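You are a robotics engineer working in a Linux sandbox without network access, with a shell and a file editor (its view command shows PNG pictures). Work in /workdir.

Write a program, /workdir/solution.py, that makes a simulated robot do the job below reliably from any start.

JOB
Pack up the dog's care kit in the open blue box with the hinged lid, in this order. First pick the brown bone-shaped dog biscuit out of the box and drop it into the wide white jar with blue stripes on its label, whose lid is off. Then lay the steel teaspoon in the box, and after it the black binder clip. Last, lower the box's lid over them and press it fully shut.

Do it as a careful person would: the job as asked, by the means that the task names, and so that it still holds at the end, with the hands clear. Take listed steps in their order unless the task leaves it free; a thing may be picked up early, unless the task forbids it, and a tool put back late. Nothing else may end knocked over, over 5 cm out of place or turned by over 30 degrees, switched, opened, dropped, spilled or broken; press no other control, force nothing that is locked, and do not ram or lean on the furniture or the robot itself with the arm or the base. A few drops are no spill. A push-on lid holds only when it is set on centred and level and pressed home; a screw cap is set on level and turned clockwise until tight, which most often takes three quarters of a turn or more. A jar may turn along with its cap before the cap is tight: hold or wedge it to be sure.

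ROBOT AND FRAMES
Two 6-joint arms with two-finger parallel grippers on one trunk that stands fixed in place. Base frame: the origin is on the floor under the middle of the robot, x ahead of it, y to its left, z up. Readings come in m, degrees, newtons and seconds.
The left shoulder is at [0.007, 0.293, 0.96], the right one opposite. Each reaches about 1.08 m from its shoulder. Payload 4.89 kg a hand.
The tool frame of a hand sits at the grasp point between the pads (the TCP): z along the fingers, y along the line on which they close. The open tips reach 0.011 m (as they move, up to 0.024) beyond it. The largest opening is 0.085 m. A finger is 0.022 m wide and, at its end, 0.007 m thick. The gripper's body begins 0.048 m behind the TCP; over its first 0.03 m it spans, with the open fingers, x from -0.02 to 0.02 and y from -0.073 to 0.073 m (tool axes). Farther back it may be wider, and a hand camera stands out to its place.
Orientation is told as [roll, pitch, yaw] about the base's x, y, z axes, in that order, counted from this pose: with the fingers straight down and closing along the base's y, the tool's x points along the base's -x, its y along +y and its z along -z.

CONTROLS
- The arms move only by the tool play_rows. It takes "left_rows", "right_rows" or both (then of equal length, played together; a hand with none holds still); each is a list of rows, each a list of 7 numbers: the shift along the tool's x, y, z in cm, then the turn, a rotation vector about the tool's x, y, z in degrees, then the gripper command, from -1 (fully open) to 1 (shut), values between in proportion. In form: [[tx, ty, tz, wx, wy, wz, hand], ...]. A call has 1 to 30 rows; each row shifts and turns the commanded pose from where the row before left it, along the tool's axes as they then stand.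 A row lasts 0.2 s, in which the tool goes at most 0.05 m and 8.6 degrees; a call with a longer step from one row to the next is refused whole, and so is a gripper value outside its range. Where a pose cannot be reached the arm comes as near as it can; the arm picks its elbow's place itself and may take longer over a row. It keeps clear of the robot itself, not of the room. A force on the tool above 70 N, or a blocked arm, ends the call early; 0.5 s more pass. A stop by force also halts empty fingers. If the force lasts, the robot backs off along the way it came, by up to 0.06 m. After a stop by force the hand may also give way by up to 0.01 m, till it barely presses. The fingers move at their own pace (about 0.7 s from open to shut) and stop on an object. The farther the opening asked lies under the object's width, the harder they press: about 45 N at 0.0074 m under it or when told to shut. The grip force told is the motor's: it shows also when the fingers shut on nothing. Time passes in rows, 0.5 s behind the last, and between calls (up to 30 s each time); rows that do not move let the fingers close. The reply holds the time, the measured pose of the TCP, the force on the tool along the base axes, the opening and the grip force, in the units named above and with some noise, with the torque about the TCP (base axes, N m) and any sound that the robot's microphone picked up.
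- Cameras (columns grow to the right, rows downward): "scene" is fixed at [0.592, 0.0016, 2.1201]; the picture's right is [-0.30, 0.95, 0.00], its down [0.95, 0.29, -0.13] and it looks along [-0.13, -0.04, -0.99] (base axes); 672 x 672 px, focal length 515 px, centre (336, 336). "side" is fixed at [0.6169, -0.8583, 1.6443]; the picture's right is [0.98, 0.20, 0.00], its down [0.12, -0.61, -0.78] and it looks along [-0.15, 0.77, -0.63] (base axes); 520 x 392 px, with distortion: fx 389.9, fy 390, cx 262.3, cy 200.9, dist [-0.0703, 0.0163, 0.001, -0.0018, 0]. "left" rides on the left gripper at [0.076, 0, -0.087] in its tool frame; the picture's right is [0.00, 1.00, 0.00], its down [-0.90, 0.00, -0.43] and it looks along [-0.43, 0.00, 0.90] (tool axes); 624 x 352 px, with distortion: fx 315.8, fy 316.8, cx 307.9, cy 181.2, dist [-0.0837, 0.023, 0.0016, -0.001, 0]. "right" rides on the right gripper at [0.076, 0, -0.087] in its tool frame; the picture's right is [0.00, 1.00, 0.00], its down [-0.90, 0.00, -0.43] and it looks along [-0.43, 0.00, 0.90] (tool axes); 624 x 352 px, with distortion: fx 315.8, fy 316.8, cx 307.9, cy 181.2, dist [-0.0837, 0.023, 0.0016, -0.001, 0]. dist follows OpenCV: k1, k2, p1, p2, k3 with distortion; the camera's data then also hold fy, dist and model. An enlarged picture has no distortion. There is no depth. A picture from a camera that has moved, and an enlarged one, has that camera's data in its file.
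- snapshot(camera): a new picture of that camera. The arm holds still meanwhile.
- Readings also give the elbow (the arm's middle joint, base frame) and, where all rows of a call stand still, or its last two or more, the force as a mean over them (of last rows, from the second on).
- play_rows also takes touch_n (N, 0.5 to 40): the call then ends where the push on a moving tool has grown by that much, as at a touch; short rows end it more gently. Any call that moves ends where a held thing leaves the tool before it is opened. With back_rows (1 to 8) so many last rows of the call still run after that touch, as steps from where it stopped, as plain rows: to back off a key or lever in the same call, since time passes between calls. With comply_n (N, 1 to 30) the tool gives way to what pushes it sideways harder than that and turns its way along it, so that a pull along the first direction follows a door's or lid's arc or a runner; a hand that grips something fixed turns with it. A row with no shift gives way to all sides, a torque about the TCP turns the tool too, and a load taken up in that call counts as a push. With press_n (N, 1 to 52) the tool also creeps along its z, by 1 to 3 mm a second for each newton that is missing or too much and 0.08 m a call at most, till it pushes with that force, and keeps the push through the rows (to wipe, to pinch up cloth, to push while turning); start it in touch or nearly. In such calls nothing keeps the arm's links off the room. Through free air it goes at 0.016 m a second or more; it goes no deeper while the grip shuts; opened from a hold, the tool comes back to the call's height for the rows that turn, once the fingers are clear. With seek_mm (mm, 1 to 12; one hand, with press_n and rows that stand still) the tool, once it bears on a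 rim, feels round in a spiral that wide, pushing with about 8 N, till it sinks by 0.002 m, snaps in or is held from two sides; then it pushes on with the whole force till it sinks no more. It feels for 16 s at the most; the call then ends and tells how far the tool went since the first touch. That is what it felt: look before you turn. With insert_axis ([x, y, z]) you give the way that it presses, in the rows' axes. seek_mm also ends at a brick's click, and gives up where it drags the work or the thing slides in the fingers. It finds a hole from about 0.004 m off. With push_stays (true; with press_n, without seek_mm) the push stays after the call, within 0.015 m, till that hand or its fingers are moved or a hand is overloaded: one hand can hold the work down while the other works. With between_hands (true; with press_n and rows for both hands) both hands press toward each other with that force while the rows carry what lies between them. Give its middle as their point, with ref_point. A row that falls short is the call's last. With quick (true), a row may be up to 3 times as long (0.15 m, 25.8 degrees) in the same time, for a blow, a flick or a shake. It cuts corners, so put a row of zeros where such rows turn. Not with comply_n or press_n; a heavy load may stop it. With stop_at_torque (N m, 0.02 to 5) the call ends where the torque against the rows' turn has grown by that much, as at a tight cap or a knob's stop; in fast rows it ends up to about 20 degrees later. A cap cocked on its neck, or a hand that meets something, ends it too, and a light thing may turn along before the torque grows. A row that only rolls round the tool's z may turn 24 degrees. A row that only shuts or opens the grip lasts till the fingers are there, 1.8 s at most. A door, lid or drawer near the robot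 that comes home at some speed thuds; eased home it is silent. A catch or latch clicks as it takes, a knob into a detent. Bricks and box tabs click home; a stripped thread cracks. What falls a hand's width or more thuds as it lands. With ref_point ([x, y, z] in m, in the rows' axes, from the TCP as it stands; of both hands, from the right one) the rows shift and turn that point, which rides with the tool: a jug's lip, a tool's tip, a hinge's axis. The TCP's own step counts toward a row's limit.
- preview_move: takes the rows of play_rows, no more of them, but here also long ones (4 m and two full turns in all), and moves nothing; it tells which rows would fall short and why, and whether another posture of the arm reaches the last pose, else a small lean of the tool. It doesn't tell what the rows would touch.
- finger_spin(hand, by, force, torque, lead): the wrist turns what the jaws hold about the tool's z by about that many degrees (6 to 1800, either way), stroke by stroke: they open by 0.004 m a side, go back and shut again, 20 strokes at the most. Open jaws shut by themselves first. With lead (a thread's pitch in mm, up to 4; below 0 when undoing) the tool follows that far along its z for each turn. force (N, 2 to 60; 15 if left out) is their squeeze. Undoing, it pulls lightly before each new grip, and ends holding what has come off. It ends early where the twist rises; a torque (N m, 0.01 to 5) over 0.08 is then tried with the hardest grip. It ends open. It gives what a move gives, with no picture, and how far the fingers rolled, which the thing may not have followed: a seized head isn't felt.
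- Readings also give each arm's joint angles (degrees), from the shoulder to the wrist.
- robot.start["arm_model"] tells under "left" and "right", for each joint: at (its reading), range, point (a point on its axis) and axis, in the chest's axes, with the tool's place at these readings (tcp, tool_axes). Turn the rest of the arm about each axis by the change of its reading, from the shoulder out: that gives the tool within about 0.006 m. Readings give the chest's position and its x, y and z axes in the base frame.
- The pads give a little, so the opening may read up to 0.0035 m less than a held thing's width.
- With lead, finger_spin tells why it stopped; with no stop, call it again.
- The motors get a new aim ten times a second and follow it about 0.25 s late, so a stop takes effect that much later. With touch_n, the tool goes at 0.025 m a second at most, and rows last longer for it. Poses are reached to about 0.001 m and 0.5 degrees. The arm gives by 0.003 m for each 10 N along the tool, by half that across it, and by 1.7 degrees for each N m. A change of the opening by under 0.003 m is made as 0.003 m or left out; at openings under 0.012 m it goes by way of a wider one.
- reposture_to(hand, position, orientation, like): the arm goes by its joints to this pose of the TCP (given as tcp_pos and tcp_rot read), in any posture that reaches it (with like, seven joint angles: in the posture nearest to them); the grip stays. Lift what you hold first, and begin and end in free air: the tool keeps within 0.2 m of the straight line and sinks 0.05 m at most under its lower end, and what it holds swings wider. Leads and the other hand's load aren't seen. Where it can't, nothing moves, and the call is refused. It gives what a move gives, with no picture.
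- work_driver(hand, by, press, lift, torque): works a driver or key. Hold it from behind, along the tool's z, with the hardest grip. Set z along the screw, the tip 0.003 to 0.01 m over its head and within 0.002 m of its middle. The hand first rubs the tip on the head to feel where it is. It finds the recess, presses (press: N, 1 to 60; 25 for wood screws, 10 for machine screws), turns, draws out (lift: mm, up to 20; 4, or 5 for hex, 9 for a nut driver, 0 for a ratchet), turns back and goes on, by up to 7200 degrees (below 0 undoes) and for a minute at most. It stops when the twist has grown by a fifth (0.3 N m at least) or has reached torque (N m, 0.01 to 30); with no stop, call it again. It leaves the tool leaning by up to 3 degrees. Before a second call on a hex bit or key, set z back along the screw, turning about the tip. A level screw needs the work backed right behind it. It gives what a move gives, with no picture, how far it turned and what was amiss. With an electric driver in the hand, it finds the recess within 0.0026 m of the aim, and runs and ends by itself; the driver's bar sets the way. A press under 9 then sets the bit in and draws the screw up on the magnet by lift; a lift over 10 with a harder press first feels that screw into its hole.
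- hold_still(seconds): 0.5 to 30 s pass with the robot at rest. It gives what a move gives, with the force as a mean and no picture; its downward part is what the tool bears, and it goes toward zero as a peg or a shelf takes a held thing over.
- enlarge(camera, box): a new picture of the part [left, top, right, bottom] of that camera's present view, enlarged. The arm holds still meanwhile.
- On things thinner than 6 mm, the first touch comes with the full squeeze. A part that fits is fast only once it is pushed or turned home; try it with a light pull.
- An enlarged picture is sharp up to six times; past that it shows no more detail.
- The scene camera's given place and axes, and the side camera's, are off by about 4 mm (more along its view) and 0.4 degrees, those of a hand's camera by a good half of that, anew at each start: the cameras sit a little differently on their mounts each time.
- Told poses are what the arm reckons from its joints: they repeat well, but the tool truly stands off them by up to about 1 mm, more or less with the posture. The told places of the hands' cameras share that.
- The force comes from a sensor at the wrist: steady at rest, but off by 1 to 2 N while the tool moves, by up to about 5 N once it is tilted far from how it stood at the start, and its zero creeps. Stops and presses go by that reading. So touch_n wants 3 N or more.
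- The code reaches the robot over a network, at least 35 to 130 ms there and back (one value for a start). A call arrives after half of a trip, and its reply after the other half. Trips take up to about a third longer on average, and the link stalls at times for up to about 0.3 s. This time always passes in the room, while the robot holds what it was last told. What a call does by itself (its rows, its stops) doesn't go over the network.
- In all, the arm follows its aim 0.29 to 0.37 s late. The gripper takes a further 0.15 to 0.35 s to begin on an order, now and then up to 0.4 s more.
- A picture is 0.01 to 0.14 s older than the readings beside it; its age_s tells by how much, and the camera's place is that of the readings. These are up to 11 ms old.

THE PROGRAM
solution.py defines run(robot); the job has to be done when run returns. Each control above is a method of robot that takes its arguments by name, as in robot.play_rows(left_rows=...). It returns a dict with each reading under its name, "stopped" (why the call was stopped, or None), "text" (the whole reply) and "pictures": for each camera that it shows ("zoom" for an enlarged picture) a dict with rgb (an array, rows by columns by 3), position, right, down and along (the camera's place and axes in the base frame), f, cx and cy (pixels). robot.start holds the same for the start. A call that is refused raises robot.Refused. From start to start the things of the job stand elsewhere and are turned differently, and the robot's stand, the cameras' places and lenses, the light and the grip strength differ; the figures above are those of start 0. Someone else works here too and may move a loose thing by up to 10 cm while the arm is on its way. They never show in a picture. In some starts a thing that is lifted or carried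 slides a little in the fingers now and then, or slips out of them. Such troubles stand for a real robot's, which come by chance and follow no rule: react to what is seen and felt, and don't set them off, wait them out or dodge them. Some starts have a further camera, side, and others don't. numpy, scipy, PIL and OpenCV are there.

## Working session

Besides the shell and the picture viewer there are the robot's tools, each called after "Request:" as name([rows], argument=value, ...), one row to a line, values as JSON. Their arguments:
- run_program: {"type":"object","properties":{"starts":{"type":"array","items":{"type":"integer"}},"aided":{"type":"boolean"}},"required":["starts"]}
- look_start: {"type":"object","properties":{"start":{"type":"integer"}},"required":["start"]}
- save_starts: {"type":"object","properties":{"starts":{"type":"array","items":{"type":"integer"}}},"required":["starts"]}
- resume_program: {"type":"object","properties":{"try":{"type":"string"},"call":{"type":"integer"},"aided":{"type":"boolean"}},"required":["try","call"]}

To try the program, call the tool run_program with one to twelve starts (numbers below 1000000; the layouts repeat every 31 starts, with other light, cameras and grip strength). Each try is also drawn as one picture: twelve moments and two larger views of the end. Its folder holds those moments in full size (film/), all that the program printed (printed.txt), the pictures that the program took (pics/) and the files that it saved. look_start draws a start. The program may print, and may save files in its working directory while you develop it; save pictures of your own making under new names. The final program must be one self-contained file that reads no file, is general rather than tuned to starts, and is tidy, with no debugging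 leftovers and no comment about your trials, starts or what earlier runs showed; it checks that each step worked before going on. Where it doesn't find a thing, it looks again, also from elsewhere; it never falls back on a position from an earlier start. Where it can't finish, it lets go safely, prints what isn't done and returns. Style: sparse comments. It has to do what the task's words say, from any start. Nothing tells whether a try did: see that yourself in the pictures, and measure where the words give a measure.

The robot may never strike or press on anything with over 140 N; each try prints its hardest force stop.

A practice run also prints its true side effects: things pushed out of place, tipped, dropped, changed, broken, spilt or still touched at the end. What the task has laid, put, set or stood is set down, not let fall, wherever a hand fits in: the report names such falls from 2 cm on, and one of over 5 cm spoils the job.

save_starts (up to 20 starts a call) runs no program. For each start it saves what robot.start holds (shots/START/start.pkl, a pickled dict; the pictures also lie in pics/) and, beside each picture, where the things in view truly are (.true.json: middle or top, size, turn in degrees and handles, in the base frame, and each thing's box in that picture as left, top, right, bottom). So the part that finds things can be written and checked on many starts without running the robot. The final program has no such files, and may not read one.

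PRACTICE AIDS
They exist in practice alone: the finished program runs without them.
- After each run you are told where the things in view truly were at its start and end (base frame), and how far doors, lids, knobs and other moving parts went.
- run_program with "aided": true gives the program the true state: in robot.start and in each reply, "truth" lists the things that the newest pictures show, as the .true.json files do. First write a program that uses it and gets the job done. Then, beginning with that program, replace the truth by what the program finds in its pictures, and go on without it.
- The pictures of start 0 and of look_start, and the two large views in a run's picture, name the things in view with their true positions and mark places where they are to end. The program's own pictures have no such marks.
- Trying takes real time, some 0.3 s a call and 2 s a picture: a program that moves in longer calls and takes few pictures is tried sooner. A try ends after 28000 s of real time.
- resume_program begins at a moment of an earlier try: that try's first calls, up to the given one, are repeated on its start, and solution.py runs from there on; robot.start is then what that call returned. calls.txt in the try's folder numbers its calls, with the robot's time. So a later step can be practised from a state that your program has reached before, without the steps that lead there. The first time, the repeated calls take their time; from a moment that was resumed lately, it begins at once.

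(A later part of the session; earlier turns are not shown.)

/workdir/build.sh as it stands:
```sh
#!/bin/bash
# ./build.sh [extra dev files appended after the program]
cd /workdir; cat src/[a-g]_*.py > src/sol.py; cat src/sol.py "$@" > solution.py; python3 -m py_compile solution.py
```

Request:
run_program(starts=[100,101,102,103,104,105,106,107,108,109,110,111], aided=false)

```text
start 100: the program ran to its end; ended at 286 s after 151 calls; force stops 0; side effects: none; picture: runs/037_start100/film.png
truly, at the start (base frame, m): dog biscuit middle [0.62, -0.04, 0.925], turned 0.0 degrees; chew jar middle [0.601, -0.291, 0.966], turned -73.0 degrees; teaspoon middle [0.687, 0.154, 0.922], turned -31.0 degrees; lunch box top [0.62, -0.04, 0.919], turned -90.0 degrees; bag clip middle [0.573, 0.453, 0.923], turned -52.0 degrees; lunch box lid middle [0.732, -0.04, 1.025], turned to 105.0 degrees (shut 0.0, open 105.0); lunch box middle [0.62, -0.04, 0.936], turned -90.0 degrees
truly, at the end (base frame, m): dog biscuit middle [0.599, -0.293, 0.925], turned 2.0 degrees; chew jar middle [0.601, -0.291, 0.966], turned -73.0 degrees; teaspoon middle [0.598, -0.034, 0.926], turned -92.0 degrees; lunch box top [0.62, -0.04, 0.919], turned -90.0 degrees; bag clip middle [0.645, -0.037, 0.927], turned -90.0 degrees; lunch box lid middle [0.618, -0.04, 0.982], turned to -0.0 degrees (shut 0.0, open 105.0)
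truly, parts that move: lunch box lid turns from 0 (shut) to 105 (open) degrees: 105 at the start, -0 to 105 on the way, -0 at the end; pill drawer slides from 0 (shut) to 410 (open) mm: 0 at the start, 0 to 0 on the way, 0 at the end; turntable tray turns from 0 (shut) to 360 (open) degrees: 0 at the start, 0 to 0 on the way, 0 at the end
Trouble: the clip slipped out of the fingers.
Done: the biscuit is in the jar, the spoon and the clip are in the box, and its lid is shut.

start 101: the program ran to its end; ended at 369 s after 215 calls; force stops 0; side effects: none; picture: runs/037_start101/film.png
truly, at the start (base frame, m): dog biscuit middle [0.62, -0.04, 0.925], turned 0.0 degrees; chew jar middle [0.586, -0.398, 0.966], turned -101.0 degrees; teaspoon middle [0.595, 0.169, 0.922], turned 89.0 degrees; lunch box top [0.62, -0.04, 0.919], turned -90.0 degrees; bag clip middle [0.491, 0.348, 0.923], turned 140.0 degrees; lunch box lid middle [0.732, -0.04, 1.025], turned to 105.0 degrees (shut 0.0, open 105.0); lunch box middle [0.62, -0.04, 0.936], turned -90.0 degrees; supplement bottle middle [0.79, 0.3, 0.957], turned -20.0 degrees
truly, at the end (base frame, m): dog biscuit middle [0.586, -0.398, 0.925], turned -2.0 degrees; chew jar middle [0.586, -0.398, 0.966], turned -101.0 degrees; teaspoon middle [0.604, -0.047, 0.926], turned 91.0 degrees; lunch box top [0.621, -0.044, 0.919], turned -89.0 degrees; bag clip middle [0.612, -0.064, 0.933], turned 106.0 degrees; lunch box lid middle [0.618, -0.044, 0.982], turned to -0.0 degrees (shut 0.0, open 105.0)
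truly, parts that move: lunch box lid turns from 0 (shut) to 105 (open) degrees: 105 at the start, -0 to 105 on the way, -0 at the end; pill drawer slides from 0 (shut) to 410 (open) mm: 0 at the start, 0 to 0 on the way, 0 at the end
Trouble: the biscuit slipped out of the fingers.
Trouble: the spoon slipped out of the fingers.
Done: the biscuit is in the jar, the spoon and the clip are in the box, and its lid is shut.

start 102: the program ran to its end; ended at 232 s after 125 calls; force stops 0; side effects: none; picture: runs/037_start102/film.png
truly, at the start (base frame, m): dog biscuit middle [0.57, -0.09, 0.925], turned 0.0 degrees; chew jar middle [0.622, -0.437, 0.966], turned -142.0 degrees; teaspoon middle [0.46, 0.107, 0.922], turned 47.0 degrees; lunch box top [0.57, -0.09, 0.919], turned -90.0 degrees; bag clip middle [0.535, 0.257, 0.923], turned -66.0 degrees; lunch box lid middle [0.682, -0.09, 1.025], turned to 105.0 degrees (shut 0.0, open 105.0); lunch box middle [0.57, -0.09, 0.936], turned -90.0 degrees
truly, at the end (base frame, m): dog biscuit middle [0.616, -0.438, 0.925], turned -4.0 degrees; chew jar middle [0.622, -0.437, 0.966], turned -142.0 degrees; teaspoon middle [0.549, -0.093, 0.926], turned 92.0 degrees; lunch box top [0.57, -0.09, 0.919], turned -90.0 degrees; bag clip middle [0.595, -0.11, 0.927], turned -90.0 degrees; lunch box lid middle [0.567, -0.09, 0.982], turned to -0.0 degrees (shut 0.0, open 105.0); treat pouch middle [0.585, 0.58, 1.005], turned -40.0 degrees; lid middle [0.7, 0.51, 1.014], turned 60.0 degrees; supplement bottle middle [0.725, 0.39, 0.965], turned -10.0 degrees; pill vial middle [0.7, 0.51, 0.966], turned 60.0 degrees
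truly, parts that move: lunch box lid turns from 0 (shut) to 105 (open) degrees: 105 at the start, -0 to 105 on the way, -0 at the end; pill drawer slides from 0 (shut) to 410 (open) mm: 0 at the start, 0 to 0 on the way, 0 at the end; turntable tray turns from 0 (shut) to 360 (open) degrees: 0 at the start, 0 to 0 on the way, 0 at the end
Done: the biscuit is in the jar, the spoon and the clip are in the box, and its lid is shut.

start 103: the program ran to its end; ended at 243 s after 126 calls; force stops 0; side effects: none; picture: runs/037_start103/film.png
truly, at the start (base frame, m): dog biscuit middle [0.57, -0.04, 0.925], turned 0.0 degrees; chew jar middle [0.567, -0.453, 0.966], turned -77.0 degrees; teaspoon middle [0.628, 0.16, 0.922], turned -22.0 degrees; lunch box top [0.57, -0.04, 0.919], turned -90.0 degrees; bag clip middle [0.571, 0.453, 0.923], turned -113.0 degrees; lunch box lid middle [0.682, -0.04, 1.025], turned to 105.0 degrees (shut 0.0, open 105.0); lunch box middle [0.57, -0.04, 0.936], turned -90.0 degrees; supplement bottle middle [0.74, 0.3, 0.957], turned -20.0 degrees
truly, at the end (base frame, m): dog biscuit middle [0.569, -0.454, 0.925], turned 23.0 degrees; chew jar middle [0.567, -0.453, 0.966], turned -77.0 degrees; teaspoon middle [0.554, -0.04, 0.926], turned -90.0 degrees; lunch box top [0.571, -0.04, 0.919], turned -90.0 degrees; bag clip middle [0.598, -0.02, 0.927], turned -90.0 degrees; lunch box lid middle [0.568, -0.04, 0.982], turned to -0.0 degrees (shut 0.0, open 105.0); lid middle [0.7, 0.56, 1.014], turned 60.0 degrees; treat pouch middle [0.585, 0.63, 1.005], turned -40.0 degrees; supplement bottle middle [0.725, 0.44, 0.965], turned -10.0 degrees
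truly, parts that move: lunch box lid turns from 0 (shut) to 105 (open) degrees: 105 at the start, -0 to 105 on the way, -0 at the end; pill drawer slides from 0 (shut) to 410 (open) mm: 0 at the start, 0 to 0 on the way, 0 at the end; turntable tray turns from 0 (shut) to 360 (open) degrees: 0 at the start, 0 to 0 on the way, 0 at the end; battery drawer slides from 0 (shut) to 410 (open) mm: 0 at the start, 0 to 0 on the way, 0 at the end
Done: the biscuit is in the jar, the spoon and the clip are in the box, and its lid is shut.

start 104: the program ran to its end; ended at 240 s after 126 calls; force stops 0; side effects: none; picture: runs/037_start104/film.png
truly, at the start (base frame, m): dog biscuit middle [0.62, 0.01, 0.925], turned 0.0 degrees; chew jar middle [0.601, -0.219, 0.966], turned -116.0 degrees; teaspoon middle [0.507, 0.052, 0.922], turned -78.0 degrees; lunch box top [0.62, 0.01, 0.919], turned -90.0 degrees; bag clip middle [0.553, 0.286, 0.923], turned -47.0 degrees; lunch box lid middle [0.732, 0.01, 1.025], turned to 105.0 degrees (shut 0.0, open 105.0)
truly, at the end (base frame, m): dog biscuit middle [0.6, -0.22, 0.925], turned -2.0 degrees; chew jar middle [0.601, -0.219, 0.966], turned -116.0 degrees; teaspoon middle [0.601, 0.006, 0.926], turned -90.0 degrees; lunch box top [0.62, 0.01, 0.919], turned -90.0 degrees; bag clip middle [0.647, 0.033, 0.927], turned -90.0 degrees; lunch box lid middle [0.618, 0.01, 0.982], turned to -0.0 degrees (shut 0.0, open 105.0)
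truly, parts that move: lunch box lid turns from 0 (shut) to 105 (open) degrees: 105 at the start, -0 to 105 on the way, -0 at the end; pill drawer slides from 0 (shut) to 410 (open) mm: 0 at the start, 0 to 0 on the way, 0 at the end
Done: the biscuit is in the jar, the spoon and the clip are in the box, and its lid is shut.

start 105: the program ran to its end; ended at 236 s after 129 calls; force stops 0; side effects: none; picture: runs/037_start105/film.png
truly, at the start (base frame, m): dog biscuit middle [0.62, -0.04, 0.925], turned 0.0 degrees; chew jar middle [0.681, -0.437, 0.966], turned -98.0 degrees; teaspoon middle [0.669, 0.176, 0.922], turned -25.0 degrees; lunch box top [0.62, -0.04, 0.919], turned -90.0 degrees; bag clip middle [0.505, 0.139, 0.923], turned 166.0 degrees; lunch box lid middle [0.732, -0.04, 1.025], turned to 105.0 degrees (shut 0.0, open 105.0); lunch box middle [0.62, -0.04, 0.936], turned -90.0 degrees
truly, at the end (base frame, m): dog biscuit middle [0.681, -0.44, 0.925], turned -27.0 degrees; chew jar middle [0.681, -0.437, 0.966], turned -98.0 degrees; teaspoon middle [0.604, -0.038, 0.926], turned -90.0 degrees; lunch box top [0.62, -0.04, 0.919], turned -90.0 degrees; bag clip middle [0.642, -0.026, 0.927], turned -180.0 degrees; lunch box lid middle [0.618, -0.04, 0.982], turned to -0.0 degrees (shut 0.0, open 105.0)
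truly, parts that move: lunch box lid turns from 0 (shut) to 105 (open) degrees: 105 at the start, -0 to 105 on the way, -0 at the end; pill drawer slides from 0 (shut) to 410 (open) mm: 0 at the start, 0 to 0 on the way, 0 at the end
Done: the biscuit is in the jar, the spoon and the clip are in the box, and its lid is shut.

start 106: the program ran to its end; ended at 233 s after 128 calls; force stops 0; side effects: none; picture: runs/037_start106/film.png
truly, at the start (base frame, m): dog biscuit middle [0.62, -0.04, 0.925], turned 0.0 degrees; chew jar middle [0.617, -0.462, 0.966], turned -44.0 degrees; teaspoon middle [0.541, 0.195, 0.922], turned -17.0 degrees; lunch box top [0.62, -0.04, 0.919], turned -90.0 degrees; bag clip middle [0.56, 0.333, 0.923], turned 121.0 degrees; lunch box lid middle [0.732, -0.04, 1.025], turned to 105.0 degrees (shut 0.0, open 105.0); lunch box middle [0.62, -0.04, 0.936], turned -90.0 degrees
truly, at the end (base frame, m): dog biscuit middle [0.616, -0.466, 0.925], turned 1.0 degrees; chew jar middle [0.617, -0.462, 0.966], turned -44.0 degrees; teaspoon middle [0.603, -0.042, 0.926], turned -90.0 degrees; lunch box top [0.621, -0.04, 0.919], turned -90.0 degrees; bag clip middle [0.639, -0.041, 0.927], turned 179.0 degrees; lunch box lid middle [0.618, -0.04, 0.982], turned to -0.0 degrees (shut 0.0, open 105.0)
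truly, parts that move: lunch box lid turns from 0 (shut) to 105 (open) degrees: 105 at the start, -0 to 105 on the way, -0 at the end; pill drawer slides from 0 (shut) to 410 (open) mm: 0 at the start, 0 to 0 on the way, 0 at the end; turntable tray turns from 0 (shut) to 360 (open) degrees: 0 at the start, 0 to 0 on the way, 0 at the end
Done: the biscuit is in the jar, the spoon and the clip are in the box, and its lid is shut.

start 107: the program ran to its end; ended at 367 s after 207 calls; force stops 0; side effects: none; picture: runs/037_start107/film.png
truly, at the start (base frame, m): dog biscuit middle [0.62, -0.04, 0.925], turned 0.0 degrees; chew jar middle [0.594, -0.468, 0.966], turned -81.0 degrees; teaspoon middle [0.53, 0.252, 0.922], turned 169.0 degrees; lunch box top [0.62, -0.04, 0.919], turned -90.0 degrees; bag clip middle [0.552, 0.403, 0.923], turned 50.0 degrees; lunch box lid middle [0.732, -0.04, 1.025], turned to 105.0 degrees (shut 0.0, open 105.0); lunch box middle [0.62, -0.04, 0.936], turned -90.0 degrees
truly, at the end (base frame, m): dog biscuit middle [0.594, -0.47, 0.925], turned 28.0 degrees; chew jar middle [0.594, -0.468, 0.966], turned -81.0 degrees; teaspoon middle [0.603, -0.036, 0.926], turned 90.0 degrees; lunch box top [0.621, -0.04, 0.919], turned -90.0 degrees; bag clip middle [0.64, -0.042, 0.927], turned -1.0 degrees; lunch box lid middle [0.618, -0.04, 0.982], turned to -0.0 degrees (shut 0.0, open 105.0)
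truly, parts that move: lunch box lid turns from 0 (shut) to 105 (open) degrees: 105 at the start, -0 to 105 on the way, -0 at the end; pill drawer slides from 0 (shut) to 410 (open) mm: 0 at the start, 0 to 0 on the way, 0 at the end; turntable tray turns from 0 (shut) to 360 (open) degrees: 0 at the start, 0 to 0 on the way, 0 at the end
Trouble: the biscuit slipped out of the fingers.
Trouble: the biscuit slipped out of the fingers.
Trouble: the clip slipped out of the fingers.
Done: the biscuit is in the jar, the spoon and the clip are in the box, and its lid is shut.

start 108: the program ran to its end; ended at 249 s after 137 calls; force stops 0; side effects: none; picture: runs/037_start108/film.png
truly, at the start (base frame, m): dog biscuit middle [0.62, 0.01, 0.925], turned 0.0 degrees; chew jar middle [0.618, -0.394, 0.966], turned -117.0 degrees; teaspoon middle [0.583, 0.23, 0.922], turned 17.0 degrees; lunch box top [0.62, 0.01, 0.919], turned -90.0 degrees; bag clip middle [0.549, 0.306, 0.923], turned 109.0 degrees; lunch box lid middle [0.732, 0.01, 1.025], turned to 105.0 degrees (shut 0.0, open 105.0); lunch box middle [0.62, 0.01, 0.936], turned -90.0 degrees; supplement bottle middle [0.79, 0.35, 0.957], turned -20.0 degrees
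truly, at the end (base frame, m): dog biscuit middle [0.617, -0.396, 0.925], turned 0.0 degrees; chew jar middle [0.618, -0.394, 0.966], turned -118.0 degrees; teaspoon middle [0.601, 0.007, 0.926], turned 89.0 degrees; lunch box top [0.621, 0.01, 0.919], turned -90.0 degrees; bag clip middle [0.638, -0.013, 0.927], turned 179.0 degrees; lunch box lid middle [0.618, 0.01, 0.982], turned to -0.0 degrees (shut 0.0, open 105.0)
truly, parts that move: lunch box lid turns from 0 (shut) to 105 (open) degrees: 105 at the start, -0 to 105 on the way, -0 at the end; pill drawer slides from 0 (shut) to 410 (open) mm: 0 at the start, 0 to 0 on the way, 0 at the end
Done: the biscuit is in the jar, the spoon and the clip are in the box, and its lid is shut.

start 109: the program ran to its end; ended at 279 s after 151 calls; force stops 0; side effects: none; picture: runs/037_start109/film.png
truly, at the start (base frame, m): dog biscuit middle [0.57, -0.09, 0.925], turned 0.0 degrees; chew jar middle [0.494, -0.322, 0.966], turned -124.0 degrees; teaspoon middle [0.479, 0.163, 0.922], turned -66.0 degrees; lunch box top [0.57, -0.09, 0.919], turned -90.0 degrees; bag clip middle [0.635, 0.233, 0.923], turned -75.0 degrees; lunch box lid middle [0.682, -0.09, 1.025], turned to 105.0 degrees (shut 0.0, open 105.0); lunch box middle [0.57, -0.09, 0.936], turned -90.0 degrees
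truly, at the end (base frame, m): dog biscuit middle [0.494, -0.326, 0.925], turned -6.0 degrees; chew jar middle [0.494, -0.322, 0.966], turned -124.0 degrees; teaspoon middle [0.554, -0.093, 0.926], turned -92.0 degrees; lunch box top [0.571, -0.09, 0.919], turned -90.0 degrees; bag clip middle [0.597, -0.07, 0.927], turned -90.0 degrees; lunch box lid middle [0.568, -0.09, 0.982], turned to -0.0 degrees (shut 0.0, open 105.0); treat pouch middle [0.585, 0.58, 1.005], turned -40.0 degrees; lid middle [0.7, 0.51, 1.014], turned 60.0 degrees; supplement bottle middle [0.725, 0.39, 0.965], turned -10.0 degrees; pill vial middle [0.7, 0.51, 0.966], turned 60.0 degrees
truly, parts that move: lunch box lid turns from 0 (shut) to 105 (open) degrees: 105 at the start, -0 to 105 on the way, -0 at the end; pill drawer slides from 0 (shut) to 410 (open) mm: 0 at the start, 0 to 0 on the way, 0 at the end; turntable tray turns from 0 (shut) to 360 (open) degrees: 0 at the start, 0 to 0 on the way, 0 at the end
Trouble: the clip slipped out of the fingers.
Done: the biscuit is in the jar, the spoon and the clip are in the box, and its lid is shut.

start 110: the program ran to its end; ended at 242 s after 127 calls; force stops 0; side effects: none; picture: runs/037_start110/film.png
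truly, at the start (base frame, m): dog biscuit middle [0.62, -0.04, 0.925], turned 0.0 degrees; chew jar middle [0.558, -0.234, 0.966], turned -110.0 degrees; teaspoon middle [0.505, 0.248, 0.922], turned -79.0 degrees; lunch box top [0.62, -0.04, 0.919], turned -90.0 degrees; bag clip middle [0.65, 0.242, 0.923], turned -45.0 degrees; lunch box lid middle [0.732, -0.04, 1.025], turned to 105.0 degrees (shut 0.0, open 105.0); lunch box middle [0.62, -0.04, 0.936], turned -90.0 degrees
truly, at the end (base frame, m): dog biscuit middle [0.556, -0.235, 0.925], turned 3.0 degrees; chew jar middle [0.558, -0.234, 0.966], turned -110.0 degrees; teaspoon middle [0.606, -0.035, 0.926], turned -89.0 degrees; lunch box top [0.621, -0.04, 0.919], turned -90.0 degrees; bag clip middle [0.645, -0.018, 0.927], turned -90.0 degrees; lunch box lid middle [0.618, -0.04, 0.982], turned to -0.0 degrees (shut 0.0, open 105.0)
truly, parts that move: lunch box lid turns from 0 (shut) to 105 (open) degrees: 105 at the start, -0 to 105 on the way, -0 at the end; pill drawer slides from 0 (shut) to 410 (open) mm: 0 at the start, 0 to 0 on the way, 0 at the end
Done: the biscuit is in the jar, the spoon and the clip are in the box, and its lid is shut.

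start 111: the program ran to its end; ended at 242 s after 128 calls; force stops 0; side effects: none; picture: runs/037_start111/film.png
truly, at the start (base frame, m): dog biscuit middle [0.57, -0.04, 0.925], turned 0.0 degrees; chew jar middle [0.488, -0.425, 0.966], turned -72.0 degrees; teaspoon middle [0.525, 0.191, 0.922], turned 24.0 degrees; lunch box top [0.57, -0.04, 0.919], turned -90.0 degrees; bag clip middle [0.74, 0.194, 0.923], turned 172.0 degrees; lunch box lid middle [0.682, -0.04, 1.025], turned to 105.0 degrees (shut 0.0, open 105.0); lunch box middle [0.57, -0.04, 0.936], turned -90.0 degrees; supplement bottle middle [0.74, 0.3, 0.957], turned -20.0 degrees
truly, at the end (base frame, m): dog biscuit middle [0.486, -0.429, 0.925], turned -1.0 degrees; chew jar middle [0.488, -0.425, 0.966], turned -72.0 degrees; teaspoon middle [0.554, -0.047, 0.926], turned 90.0 degrees; lunch box top [0.57, -0.04, 0.919], turned -90.0 degrees; bag clip middle [0.592, -0.041, 0.927], turned 89.0 degrees; lunch box lid middle [0.568, -0.04, 0.982], turned to -0.0 degrees (shut 0.0, open 105.0); lid middle [0.7, 0.56, 1.014], turned 60.0 degrees; treat pouch middle [0.585, 0.63, 1.005], turned -40.0 degrees; supplement bottle middle [0.725, 0.44, 0.965], turned -10.0 degrees
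truly, parts that move: lunch box lid turns from 0 (shut) to 105 (open) degrees: 105 at the start, -0 to 105 on the way, -0 at the end; pill drawer slides from 0 (shut) to 410 (open) mm: 0 at the start, 0 to 0 on the way, 0 at the end; turntable tray turns from 0 (shut) to 360 (open) degrees: 0 at the start, 0 to 0 on the way, 0 at the end
Done: the biscuit is in the jar, the spoon and the clip are in the box, and its lid is shut.
```

View /workdir/runs/037_start101/film.png

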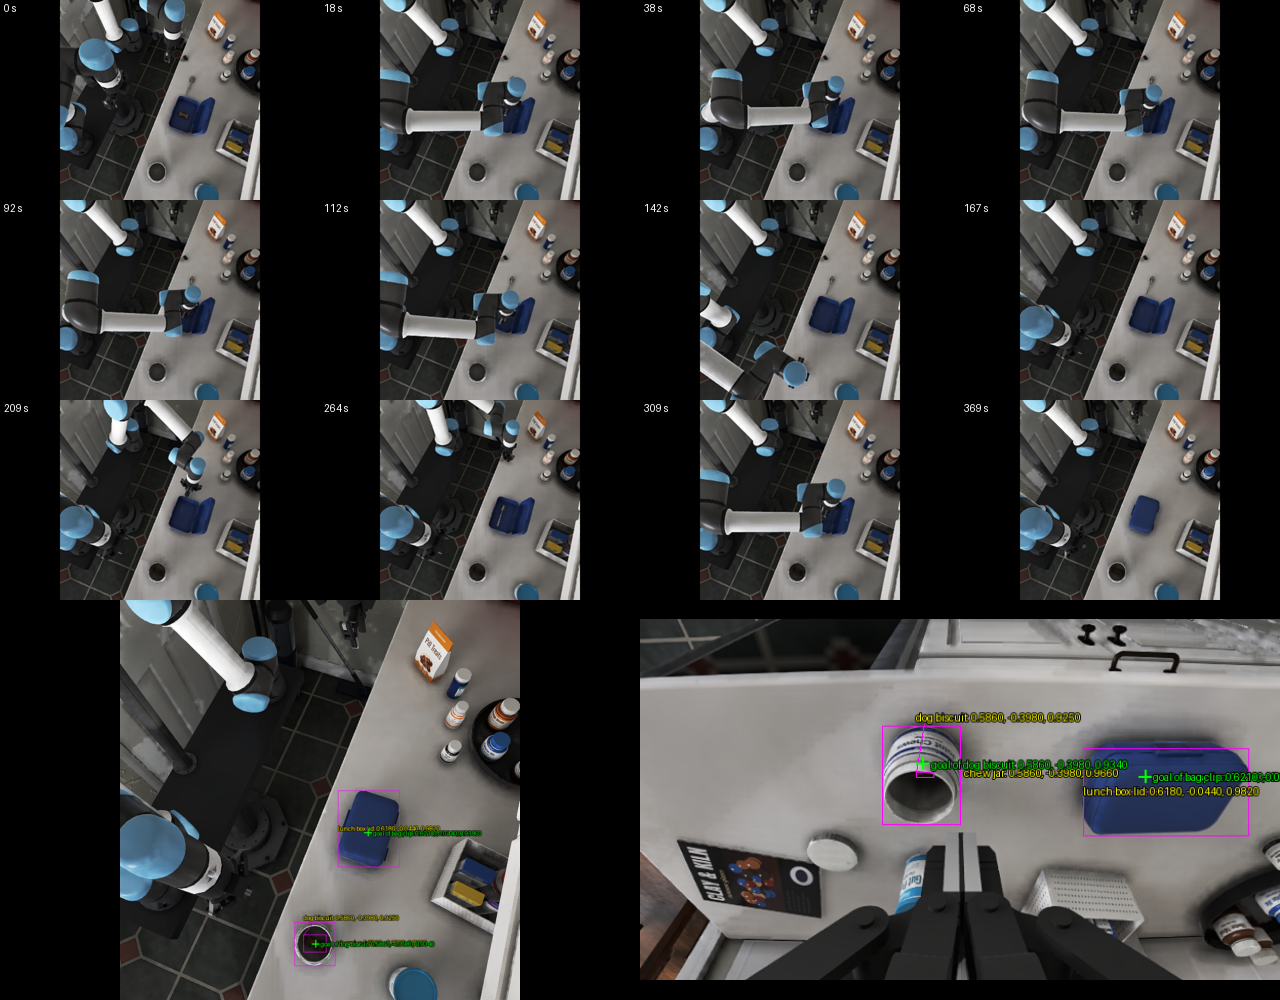

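```bash
cd /workdir/runs/037_start101 && ls && ls pics | grep png | tail -30 && cut -c1-200 calls.txt | tail -110
```

```text
calls.txt
film
film.png
pics
printed.txt
solution.py
130_left.png
135_left.png
145_left.png
146_right.png
148_left.png
151_left.png
157_left.png
163_left.png
164_right.png
174_left.png
175_right.png
177_left.png
178_scene.png
180_left.png
183_left.png
189_left.png
196_left.png
197_right.png
202_left.png
203_right.png
213_left.png
214_right.png
216_left.png
217_right.png
220_right.png
221_left.png
224_right.png
225_left.png
234_right.png
235_left.png
106 176.7 s snapshot
107 177.9 s play_rows
108 179.6 s play_rows
109 183.9 s play_rows
110 184.8 s play_rows
111 184.9 s snapshot
112 186.7 s play_rows
113 188.0 s play_rows
114 189.3 s play_rows
115 191.2 s play_rows
116 192.4 s play_rows
117 195.6 s play_rows
118 197.0 s play_rows
119 197.1 s snapshot
120 197.2 s snapshot
121 199.2 s play_rows
122 199.2 s snapshot
123 203.0 s play_rows
124 205.9 s play_rows
125 206.0 s snapshot
126 207.3 s play_rows
127 209.0 s play_rows
128 213.6 s play_rows
129 214.5 s play_rows
130 214.6 s snapshot
131 216.4 s play_rows
132 217.7 s play_rows
133 219.0 s play_rows
134 221.9 s play_rows
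135 222.0 s snapshot
136 222.2 s snapshot
137 223.5 s play_rows
138 225.1 s play_rows
139 229.7 s play_rows
140 230.6 s play_rows
141 231.9 s play_rows
142 233.8 s play_rows
143 236.9 s play_rows
144 238.4 s play_rows
145 238.4 s snapshot
146 238.6 s snapshot
147 244.2 s play_rows
148 244.3 s snapshot
149 247.0 s snapshot
150 252.2 s play_rows
151 252.3 s snapshot
152 254.4 s play_rows
153 256.6 s play_rows
154 256.7 s snapshot
155 257.8 s play_rows
156 259.2 s play_rows
157 263.6 s play_rows
158 264.4 s play_rows
159 264.5 s snapshot
160 266.1 s play_rows
161 267.4 s play_rows
162 268.6 s play_rows
163 274.7 s play_rows
164 277.8 s play_rows
165 277.9 s snapshot
166 278.1 s snapshot
167 280.2 s play_rows
168 282.1 s play_rows
169 283.5 s play_rows
170 284.9 s play_rows
171 285.3 s snapshot
172 285.5 s snapshot
173 287.8 s play_rows
174 289.8 s play_rows
175 291.2 s play_rows
176 292.1 s play_rows
177 293.4 s play_rows
178 295.1 s play_rows
179 296.4 s play_rows
180 297.6 s play_rows
181 297.7 s snapshot
182 297.9 s snapshot
183 304.9 s play_rows
184 305.0 s snapshot
185 305.1 s snapshot
186 309.1 s play_rows
187 309.2 s snapshot
188 309.4 s snapshot
189 313.3 s play_rows
190 314.6 s play_rows
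191 314.7 s snapshot
192 314.9 s snapshot
193 318.2 s play_rows
194 319.5 s play_rows
195 326.2 s play_rows
196 330.6 s play_rows
197 333.5 s play_rows
198 334.8 s play_rows
199 338.1 s play_rows
200 338.2 s snapshot
201 338.4 s snapshot
202 340.4 s play_rows
203 341.5 s play_rows
204 343.0 s play_rows
205 346.9 s play_rows
206 348.8 s play_rows
207 350.5 s play_rows
208 351.4 s play_rows
209 352.9 s play_rows
210 357.3 s play_rows
211 358.6 s play_rows
212 359.9 s play_rows
213 364.5 s play_rows
214 366.2 s play_rows
215 369.3 s play_rows
```

```bash
cd /workdir/runs/037_start101/pics && python3 -c "
from PIL import Image, ImageDraw
names=['174_left','189_left','196_left','202_left','213_left','221_left']
W,H=624,352
m=Image.new('RGB',(W*2,H*3))
for i,n in enumerate(names):
    im=Image.open(n+'.png').convert('RGB'); ImageDraw.Draw(im).text((4,4),n,fill=(255,255,0)); m.paste(im,((i%2)*W,(i//2)*H))
m.save('/tmp/m.png')"
```

```text
(no output)
```

View /tmp/m.png

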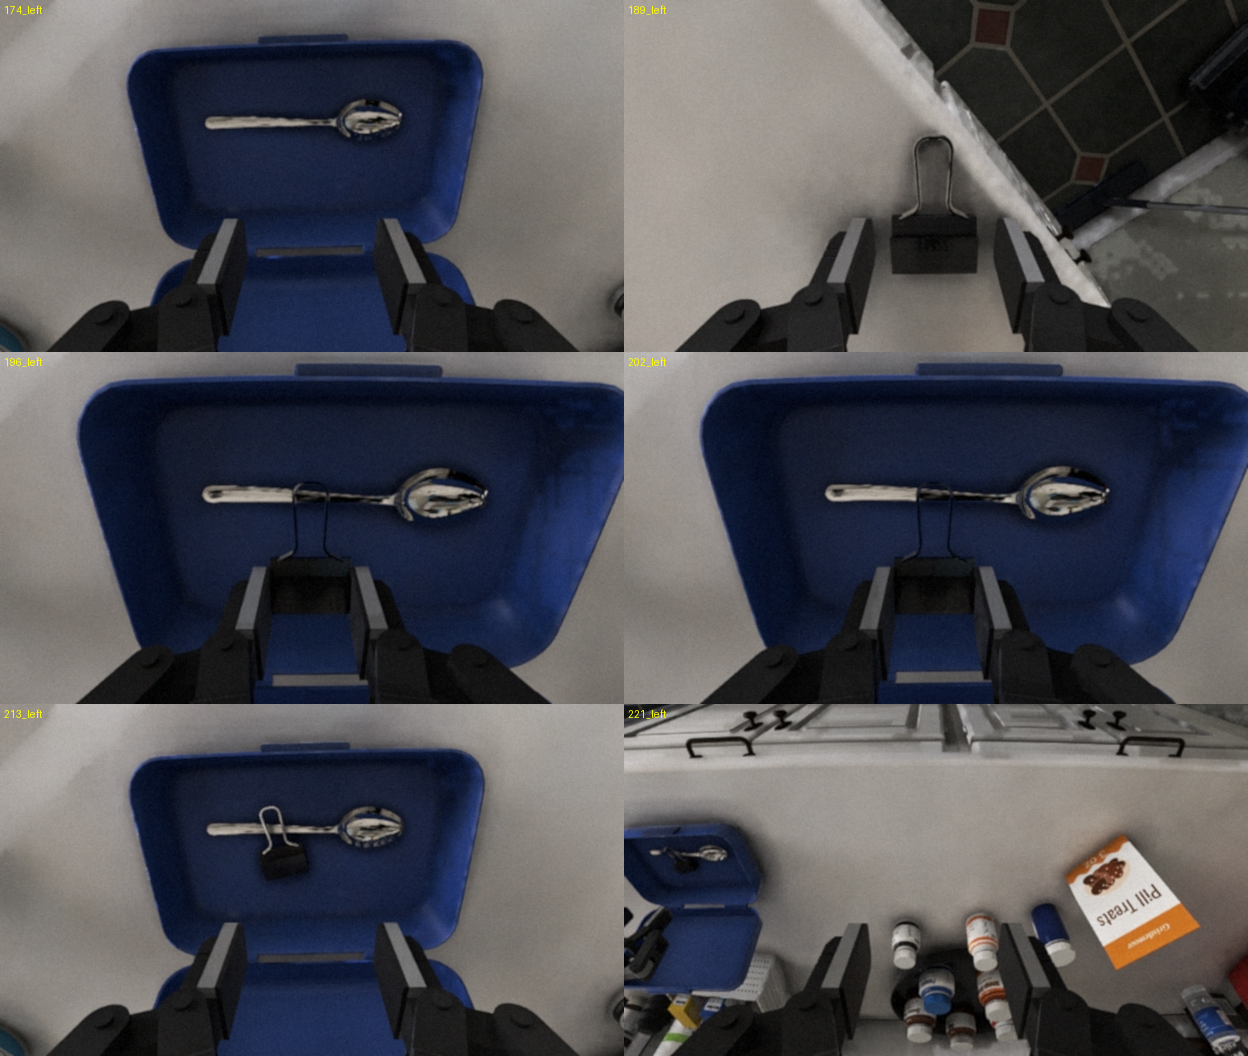

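```bash
cd /workdir && cp solution.py dev/solution_037.py && cat dev/debug.py && cat dev/sub.py && ls dev src
```

```text
# ---- debug wrapper (development only)
import sys as _sys, time as _t, pickle as _pk, functools as _ft
_LOG=open('log.txt','w'); _D=[]; _JOB=[]
def _n(x):
    x=float(x); return ('%.0f'%x if abs(x)>=10 or x==int(x) else '%.1f'%x if abs(x)>1.6 else ('%.4f'%x).replace('0.','.',1) if abs(x)<1 else '%.4f'%x)
def _f(x):
    if isinstance(x,np.ndarray): return '['+' '.join(_n(v) if i<(3 if len(x)==6 else 2) else '%.0f'%v if len(x)==6 or abs(v)>1.6 else _n(v) for i,v in enumerate(x))+']'
    if isinstance(x,(float,np.floating)): return _n(x)
    if isinstance(x,Thing): return x.name
    if isinstance(x,Hand): return x.side[0].upper()
    if isinstance(x,View): return 'v%s'%getattr(x,'id','')
    if isinstance(x,Hold): return 'Hold(off %.3f t%d op %.3f p%d r%d)'%(x.offset,x.turn,x.opening,x.pitch,x.roll)
    if isinstance(x,Box): return 'Box(%.4f %.4f %.4f %.1f %.1f)'%(x.x,x.y,x.z,x.yaw,x.angle)
    if isinstance(x,(tuple,list)): return '('+','.join(map(_f,x))+')'
    if callable(x): return 'fn'
    return str(x)
def _now(): return max(h.reading['time'] for h in _JOB[0].hands.values()) if _JOB else 0
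def _log(*a):
    _LOG.write('%.0f '%_now()+' '.join(map(_f,a))+'\n');_LOG.flush()
def _trace(owner,name,extra=None,args=True):
    f=owner[name] if isinstance(owner,dict) else getattr(owner,name)
    @_ft.wraps(f)
    def g(*a,**k):
        t=_t.process_time()
        try: r=f(*a,**k)
        except Trouble as e:
            _log(name,'RAISED',str(e)[:70]);raise
        dt=_t.process_time()-t
        _log(name,*(a[0 if isinstance(owner,dict) else 1:] if args else ()),'>',r,*(extra(*a) if extra else ()),*(['[%.0fs]'%dt] if dt>1.5 else []))
        return r
    if isinstance(owner,dict): owner[name]=g
    else: setattr(owner,name,g)
_trace(Scene,'spot_in');_trace(globals(),'locate_leaning',args=False)
_PEN=[0]
_cheapest=cheapest
def cheapest(options,penalty,**k):
    r=_cheapest(options,penalty,**k);_PEN[0]=-1 if r is None else float(sum(penalty(r)));return r
for _k in 'route low_road berth vantage jar_pose drag'.split(): _trace(Planner,_k,lambda *a:('pen','%.2f'%_PEN[0]),args=False)
_hold=Planner.hold
def _h(p,*a):
    r=_hold(p,*a)
    if _sys._getframe(1).f_code.co_name in('pick','take_off_rim'): _log('hold','>',r,'pen','%.2f'%_PEN[0])
    return r
Planner.hold=_h
_trace(globals(),'fit_box',args=False)
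_hs=lambda h,*a:(h,h.pose,'op',h.read('opening'),h.read('grip_force'),'Fz',h.read('contact_force')[2],*[l for l in h.reading['text'].split('\n') if l.startswith('heard')])
for _k in 'move grip'.split(): _trace(Hand,_k,_hs,args=_k=='grip')
for _k in 'take_off_rim in_jar drop_in_jar lay_in_box lower_lid press_lid touch_lid search strays'.split(): _trace(Job,_k)
_trace(Job,'pick',lambda j,*a:(j.scene.box,))
_trace(Job,'check_load',lambda j,h,v:(h.hold,))
_NAMES={'dog biscuit':'B','teaspoon':'S','bag clip':'C','chew jar':'J','lunch box':'X'}
def _keep(cam,v,h=None):
    R=_LAST[0];p=dict(R['pictures'][cam]);p['rgb']=cv2.imencode('.png',p['rgb'])[1];j=_JOB[0];sc=j.scene
    v.id=len(_D)
    _D.append(dict(cam=cam,pic=p,pose=h and h.pose,opening=h and h.read('opening'),white=v.white,time=_now(),truth=R.get('truth'),
        held=[x.hold.thing.name for x in j.hands.values() if x.hold],hands={s:(x.pose,x.read('opening')) for s,x in j.hands.items()},
        box=sc and (sc.box.x,sc.box.y,sc.box.z,sc.box.yaw,sc.box.angle),edge=sc and sc.edge,spots=sc and {getattr(k,'name',k):s for k,s in sc.spots.items()}))
    _log('LOOK',v.id,cam,*_changed(R))
_SEEN={}
def _changed(R):
    for t in R.get('truth') or []:
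        if t['name'] in _NAMES and 'centre' in t:
            s='%s(%.3f %.3f %.3f %s %s)'%(_NAMES[t['name']],*t['centre'],t.get('yaw'),t.get('tilt'))
            if _SEEN.get(t['name'])!=s: _SEEN[t['name']]=s; yield s
_look=Hand.look
def _l(h):
    v=_look(h);_keep(h.side,v,h);return v
Hand.look=_l
_lookouts=Job.lookouts
def _lo(j,h):
    for v in _lookouts(j,h):
        if not hasattr(v,'id'): _keep('scene',v)
        yield v
Job.lookouts=_lo
_play=Hand.play
def _p(h,steps,**k):
    r=_play(h,steps,**k)
    if 'press_n' in k: _log('press',k['press_n'],*_hs(h))
    return r
Hand.play=_p
_init=Job.__init__
def _i(j,r): _init(j,r);_JOB.append(j)
Job.__init__=_i
_run=run
_LAST=[None]
class _R:
    def __init__(s,r): s.r=r
    def __getattr__(s,n): return getattr(s.r,n)
    def snapshot(s,**k):
        _LAST[0]=s.r.snapshot(**k);return _LAST[0]
def run(robot):
    robot=_R(robot)
    try: _run(robot)
    finally: _pk.dump(_D,open('views.pkl','wb'))
def sub(f,a,b):
    f='/workdir/'+f; s=open(f).read(); assert s.count(a)==1,(f,a,s.count(a)); open(f,'w').write(s.replace(a,b))
dev:
common.py
data.py
debug.py
drop.py
e1.py
e2.py
e3.py
e4.py
e5.py
e6.py
ev.py
fallen.sh
inject.sh
lean.py
lib0.py
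mk.sh
mont.py
o1.py
solution_037.py
sub.py
tab.py
vw.py

src:
a_geom.py
b_view.py
c_box.py
d_things.py
e_scene.py
f_hand.py
g_job.py
sol.py
```

```bash
cd /workdir && ./build.sh dev/debug.py && echo built
```

```text
built
```

Request:
run_program(starts=[101], aided=true)

```text
start 101: the program ran to its end; ended at 271 s after 155 calls; force stops 0; side effects: none; picture: runs/038_start101/film.png
truly, at the start (base frame, m): dog biscuit middle [0.62, -0.04, 0.925], turned 0.0 degrees; chew jar middle [0.586, -0.398, 0.966], turned -101.0 degrees; teaspoon middle [0.595, 0.169, 0.922], turned 89.0 degrees; lunch box top [0.62, -0.04, 0.919], turned -90.0 degrees; bag clip middle [0.491, 0.348, 0.923], turned 140.0 degrees; lunch box lid middle [0.732, -0.04, 1.025], turned to 105.0 degrees (shut 0.0, open 105.0); lunch box middle [0.62, -0.04, 0.936], turned -90.0 degrees; supplement bottle middle [0.79, 0.3, 0.957], turned -20.0 degrees
truly, at the end (base frame, m): dog biscuit middle [0.585, -0.397, 0.925], turned -2.0 degrees; chew jar middle [0.586, -0.398, 0.966], turned -101.0 degrees; teaspoon middle [0.606, -0.039, 0.926], turned 89.0 degrees; lunch box top [0.62, -0.04, 0.919], turned -90.0 degrees; bag clip middle [0.613, -0.06, 0.933], turned 94.0 degrees; lunch box lid middle [0.618, -0.04, 0.982], turned to -0.0 degrees (shut 0.0, open 105.0)
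truly, parts that move: lunch box lid turns from 0 (shut) to 105 (open) degrees: 105 at the start, -0 to 105 on the way, -0 at the end; pill drawer slides from 0 (shut) to 410 (open) mm: 0 at the start, 0 to 0 on the way, 0 at the end
Trouble: the biscuit slipped out of the fingers.
Done: the biscuit is in the jar, the spoon and the clip are in the box, and its lid is shut.
```

```bash
cd /workdir/runs/038_start101 && ls; grep -n "" log.txt | awk -F: '{print}' | cut -c1-230 | sed -n '/pick spoon/,$p' | head -110
```

```text
calls.txt
film
film.png
log.txt
pics
printed.txt
solution.py
views.pkl
128:125 pick spoon L > L Box(0.6217 -0.0417 0.9146 0.3 103.4) [15s]
129:125 berth > [.6037 -.0418 90] pen 0.01
130:125 low_road > [.5959 .1524 .9653 0 -0 88] pen 0.01
131:126 move > False L [.5956 .1527 .9651 0 -0 88] op .0069 21 Fz -.4000
132:126 route > ([.5956 .1527 1.0101 0 -0 88],[.6037 -.0498 1.0101 0 0 90],[.6037 -.0498 .9881 0 0 90]) pen 0.03
133:130 move > False L [.6049 -.0501 .9886 -0 -0 91] op .0069 21 Fz .5000
134:130 LOOK 19 left S(0.605 -0.043 0.971 91.0 1)
135:130 check_load L v19 > None Hold(off -0.008 t0 op 0.007 p0 r0)
136:130 LOOK 20 right
137:130 fit_box > (Box(0.6228 -0.0383 0.9146 -0.6 103.4),.9278)
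138:130 berth > [.6048 -.0381 89] pen 0.01
139:130 route > ([.6047 -.0461 .9886 0 0 89]) pen 0.00
140:131 move > False L [.6044 -.0460 .9885 0 0 89] op .0069 22 Fz 0
141:133 move > False L [.6059 -.0461 .9631 -0 -0 89] op .0069 21 Fz .3000
142:138 move > True L [.6051 -.0460 .9437 -0 0 89] op .0069 21 Fz .9000
143:138 move > False L [.6049 -.0459 .9447 -0 0 89] op .0069 22 Fz .3000
144:140 grip .0160 > None L [.6048 -.0459 .9448 -0 0 89] op .0161 .1000 Fz .6000
145:142 move > False L [.6045 -.0455 .9950 -0 0 89] op .0161 0 Fz .1000
146:142 lay_in_box L > None
147:142 vantage > [.6228 -.0383 1.0586 0 0 0] pen 0.00
148:142 route > ([.6228 -.0383 1.0586 0 0 0]) pen 0.00
149:145 move > False L [.6234 -.0389 1.0581 0 0 0] op .0161 0 Fz -.1000
150:146 grip .0520 > None L [.6233 -.0389 1.0583 0 0 0] op .0520 .1000 Fz 0
151:146 LOOK 21 left S(0.605 -0.039 0.926 89.0 0)
152:146 LOOK 22 right
153:146 fit_box > (Box(0.6199 -0.0388 0.9146 -0.3 103.4),.9620)
154:146 spot_in v21 spoon [.6199 -.0388] .1200 > (.8373,[.6059 -.0378 88]) [2s]
155:146 strays L (spoon) > () [3s]
156:146 route > ([.4200 .3500 1.2700 0 -15 0]) pen 0.00
157:152 move > False L [.4197 .3502 1.2691 -0 -15 -0] op .0520 .1000 Fz -.4000
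158:152 LOOK 23 left
159:152 spot_in v23 clip [.6750 0] (.2100,.7000) () > (.7227,[.5010 .3600 48]) [3s]
160:152 LOOK 24 scene
161:152 spot_in v24 clip [.6750 0] (.2100,.7000) () > (.6006,[.5010 .3590 -117]) [3s]
162:152 spot_in v24 clip [.5010 .3600 48] .0160 > (.6006,[.5010 .3590 -117])
163:152 spot_in v23 clip [.5010 .3590 -117] .0160 > (.7227,[.5010 .3600 48])
164:152 search clip L () > [.5010 .3600 48] [6s]
165:152 vantage > [.5010 .3600 1.0546 0 0 0] pen 0.00
166:152 route > ([.5010 .3600 1.0546 0 0 0]) pen 0.00
167:160 move > False L [.5004 .3609 1.0547 0 0 -0] op .0520 0 Fz -.1000
168:160 LOOK 25 left
169:160 spot_in v25 clip [.5010 .3600 48] .1200 > (.7105,[.5020 .3590 52])
170:160 hold > Hold(off 0.000 t0 op 0.049 p0 r0) pen 0.00
171:163 grip .0490 > None L [.5004 .3611 1.0547 0 0 -0] op .0488 .1000 Fz 0
172:163 route > ([.5020 .3590 .9810 0 0 52]) pen 0.00
173:165 move > False L [.5022 .3594 .9809 0 0 53] op .0488 .1000 Fz .3000
174:165 LOOK 26 left
175:165 spot_in v26 clip [.5020 .3590 52] .0200 > (.6862,[.5010 .3610 51])
176:166 move > False L [.5002 .3606 .9763 -0 -0 51] op .0488 .1000 Fz 1.1000
177:168 move > False L [.5015 .3611 .9553 -0 -0 51] op .0488 .1000 Fz .7000
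178:172 move > True L [.5023 .3612 .9363 -0 -0 51] op .0488 .3000 Fz .9000
179:173 move > False L [.5022 .3613 .9391 -0 -0 51] op .0488 .1000 Fz 0
180:173 LOOK 27 left
181:173 spot_in v27 clip [.5010 .3610 51] .0120 > (.5997,[.5020 .3620 51])
182:174 grip 0 > None L [.5023 .3612 .9392 -0 -0 51] op .0320 22 Fz .2000
183:177 move > False L [.5019 .3612 .9637 -0 -0 51] op .0320 22 Fz -.5000
184:177 pick clip L > L Box(0.6199 -0.0388 0.9150 -0.3 103.4) [7s]
185:177 berth > [.6293 -.0589 -.3458] pen 0.14
186:177 low_road > [.5743 .1225 .9637 -0 -0 22] pen 0.14
187:183 move > False L [.5739 .1217 .9644 -0 0 22] op .0320 22 Fz .2000
188:183 route > ([.5739 .1217 1.0094 -0 0 22],[.6293 -.0589 1.0094 0 0 -0],[.6293 -.0589 .9875 0 0 -0]) pen 0.15
189:186 move > False L [.6284 -.0583 .9871 0 -0 -0] op .0320 22 Fz .7000
190:186 LOOK 28 left C(0.611 -0.058 0.972 89.0 0)
191:186 check_load L v28 > None Hold(off 0.000 t0 op 0.032 p0 r0)
192:186 LOOK 29 right C(0.611 -0.058 0.971 89.0 0)
193:186 fit_box > (Box(0.6196 -0.0391 0.9150 -0.1 103.4),.9346)
194:186 berth > [.6291 -.0591 -.0694] pen 0.14
195:188 move > False L [.6289 -.0595 .9623 0 0 0] op .0320 22 Fz .7000
196:192 move > True L [.6295 -.0595 .9499 0 0 0] op .0320 22 Fz .5000
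197:193 move > True L [.6291 -.0594 .9499 0 0 0] op .0320 22 Fz .3000
198:194 move > False L [.6295 -.0596 .9510 0 -0 0] op .0320 22 Fz .4000
199:195 grip .0410 > None L [.6294 -.0596 .9511 0 -0 -0] op .0412 0 Fz .5000
200:197 move > False L [.6290 -.0592 1.0014 0 -0 -0] op .0412 .1000 Fz 0
201:197 lay_in_box L > None
202:197 vantage > [.6196 -.0391 1.0590 0 0 0] pen 0.00
203:197 route > ([.6196 -.0391 1.0590 0 0 0]) pen 0.00
204:198 move > False L [.6200 -.0393 1.0589 -0 0 0] op .0412 0 Fz .2000
205:199 grip .0520 > None L [.6198 -.0394 1.0580 -0 0 0] op .0520 .1000 Fz .4000
206:199 LOOK 30 left C(0.612 -0.060 0.933 93.0 12) X(0.620 -0.040 0.936 -90.0 0)
207:199 LOOK 31 right
208:199 fit_box > (Box(0.6197 -0.0392 0.9150 -0.1 103.4),.9620)
209:199 spot_in v30 spoon [.6197 -.0392] .1200 > (.7598,[.6057 -.0382 88]) [2s]
210:199 spot_in v30 clip [.6197 -.0392] .1200 > (.7648,[.6297 -.0592 -177])
211:199 strays L (spoon,clip) > () [3s]
212:199 route > ([.4200 .3500 1.2700 0 -15 0]) pen 0.00
213:206 move > False L [.4193 .3505 1.2695 -0 -15 -0] op .0520 0 Fz -.2000
214:206 LOOK 32 left
215:206 LOOK 33 right
216:206 fit_box > (Box(0.6215 -0.0418 0.9176 0.3 103.8),.9645)
217:206 fit_box > (Box(0.6216 -0.0416 0.9175 0.3 103.6),.9646)
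218:206 fit_box > (Box(0.6216 -0.0416 0.9175 0.3 103.6),.9647)
219:206 vantage > [.6216 -.0416 1.0590 0 0 0] pen 0.00
220:206 route > ([.6216 -.0416 1.0590 0 0 0]) pen 0.00
221:210 move > False R [.6204 -.0408 1.0588 0 0 -0] op .0524 .1000 Fz .2000
222:210 LOOK 34 right
223:210 LOOK 35 left
224:210 fit_box > (Box(0.6184 -0.0388 0.9150 -0.3 103.6),.9478)
225:210 route > ([.6204 -.0408 1.1479 0 0 -0],[.7202 -.0393 1.1479 -0 -12 90],[.7202 -.0393 1.1479 -0 -12 90]) pen 0.00
226:214 move > False R [.7204 -.0386 1.1475 -0 -12 90] op .0524 0 Fz .1000
227:216 grip .0780 > None R [.7205 -.0387 1.1487 -0 -12 90] op .0784 0 Fz .5000
228:216 LOOK 36 right
229:216 LOOK 37 left
230:216 fit_box > (Box(0.6203 -0.0433 0.9150 0.2 103.6),.9670)
231:220 move > False R [.7327 -.0384 1.0881 0 -12 89] op .0784 0 Fz .8000
232:221 grip .0520 > None R [.7327 -.0383 1.0880 0 -12 89] op .0524 .1000 Fz .8000
233:232 move > False R [.5541 -.0395 1.0016 -0 -50 90] op .0529 .4000 Fz 1.2000
234:235 move > False R [.5307 -.0377 1.0199 -1 -50 89] op .0524 0 Fz .9000
235:236 move > False R [.4923 -.0388 1.0516 0 -50 90] op .0524 0 Fz .9000
236:236 lower_lid R > None
237:236 vantage > [.6184 -.0388 1.0590 0 0 0] pen 0.00
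```

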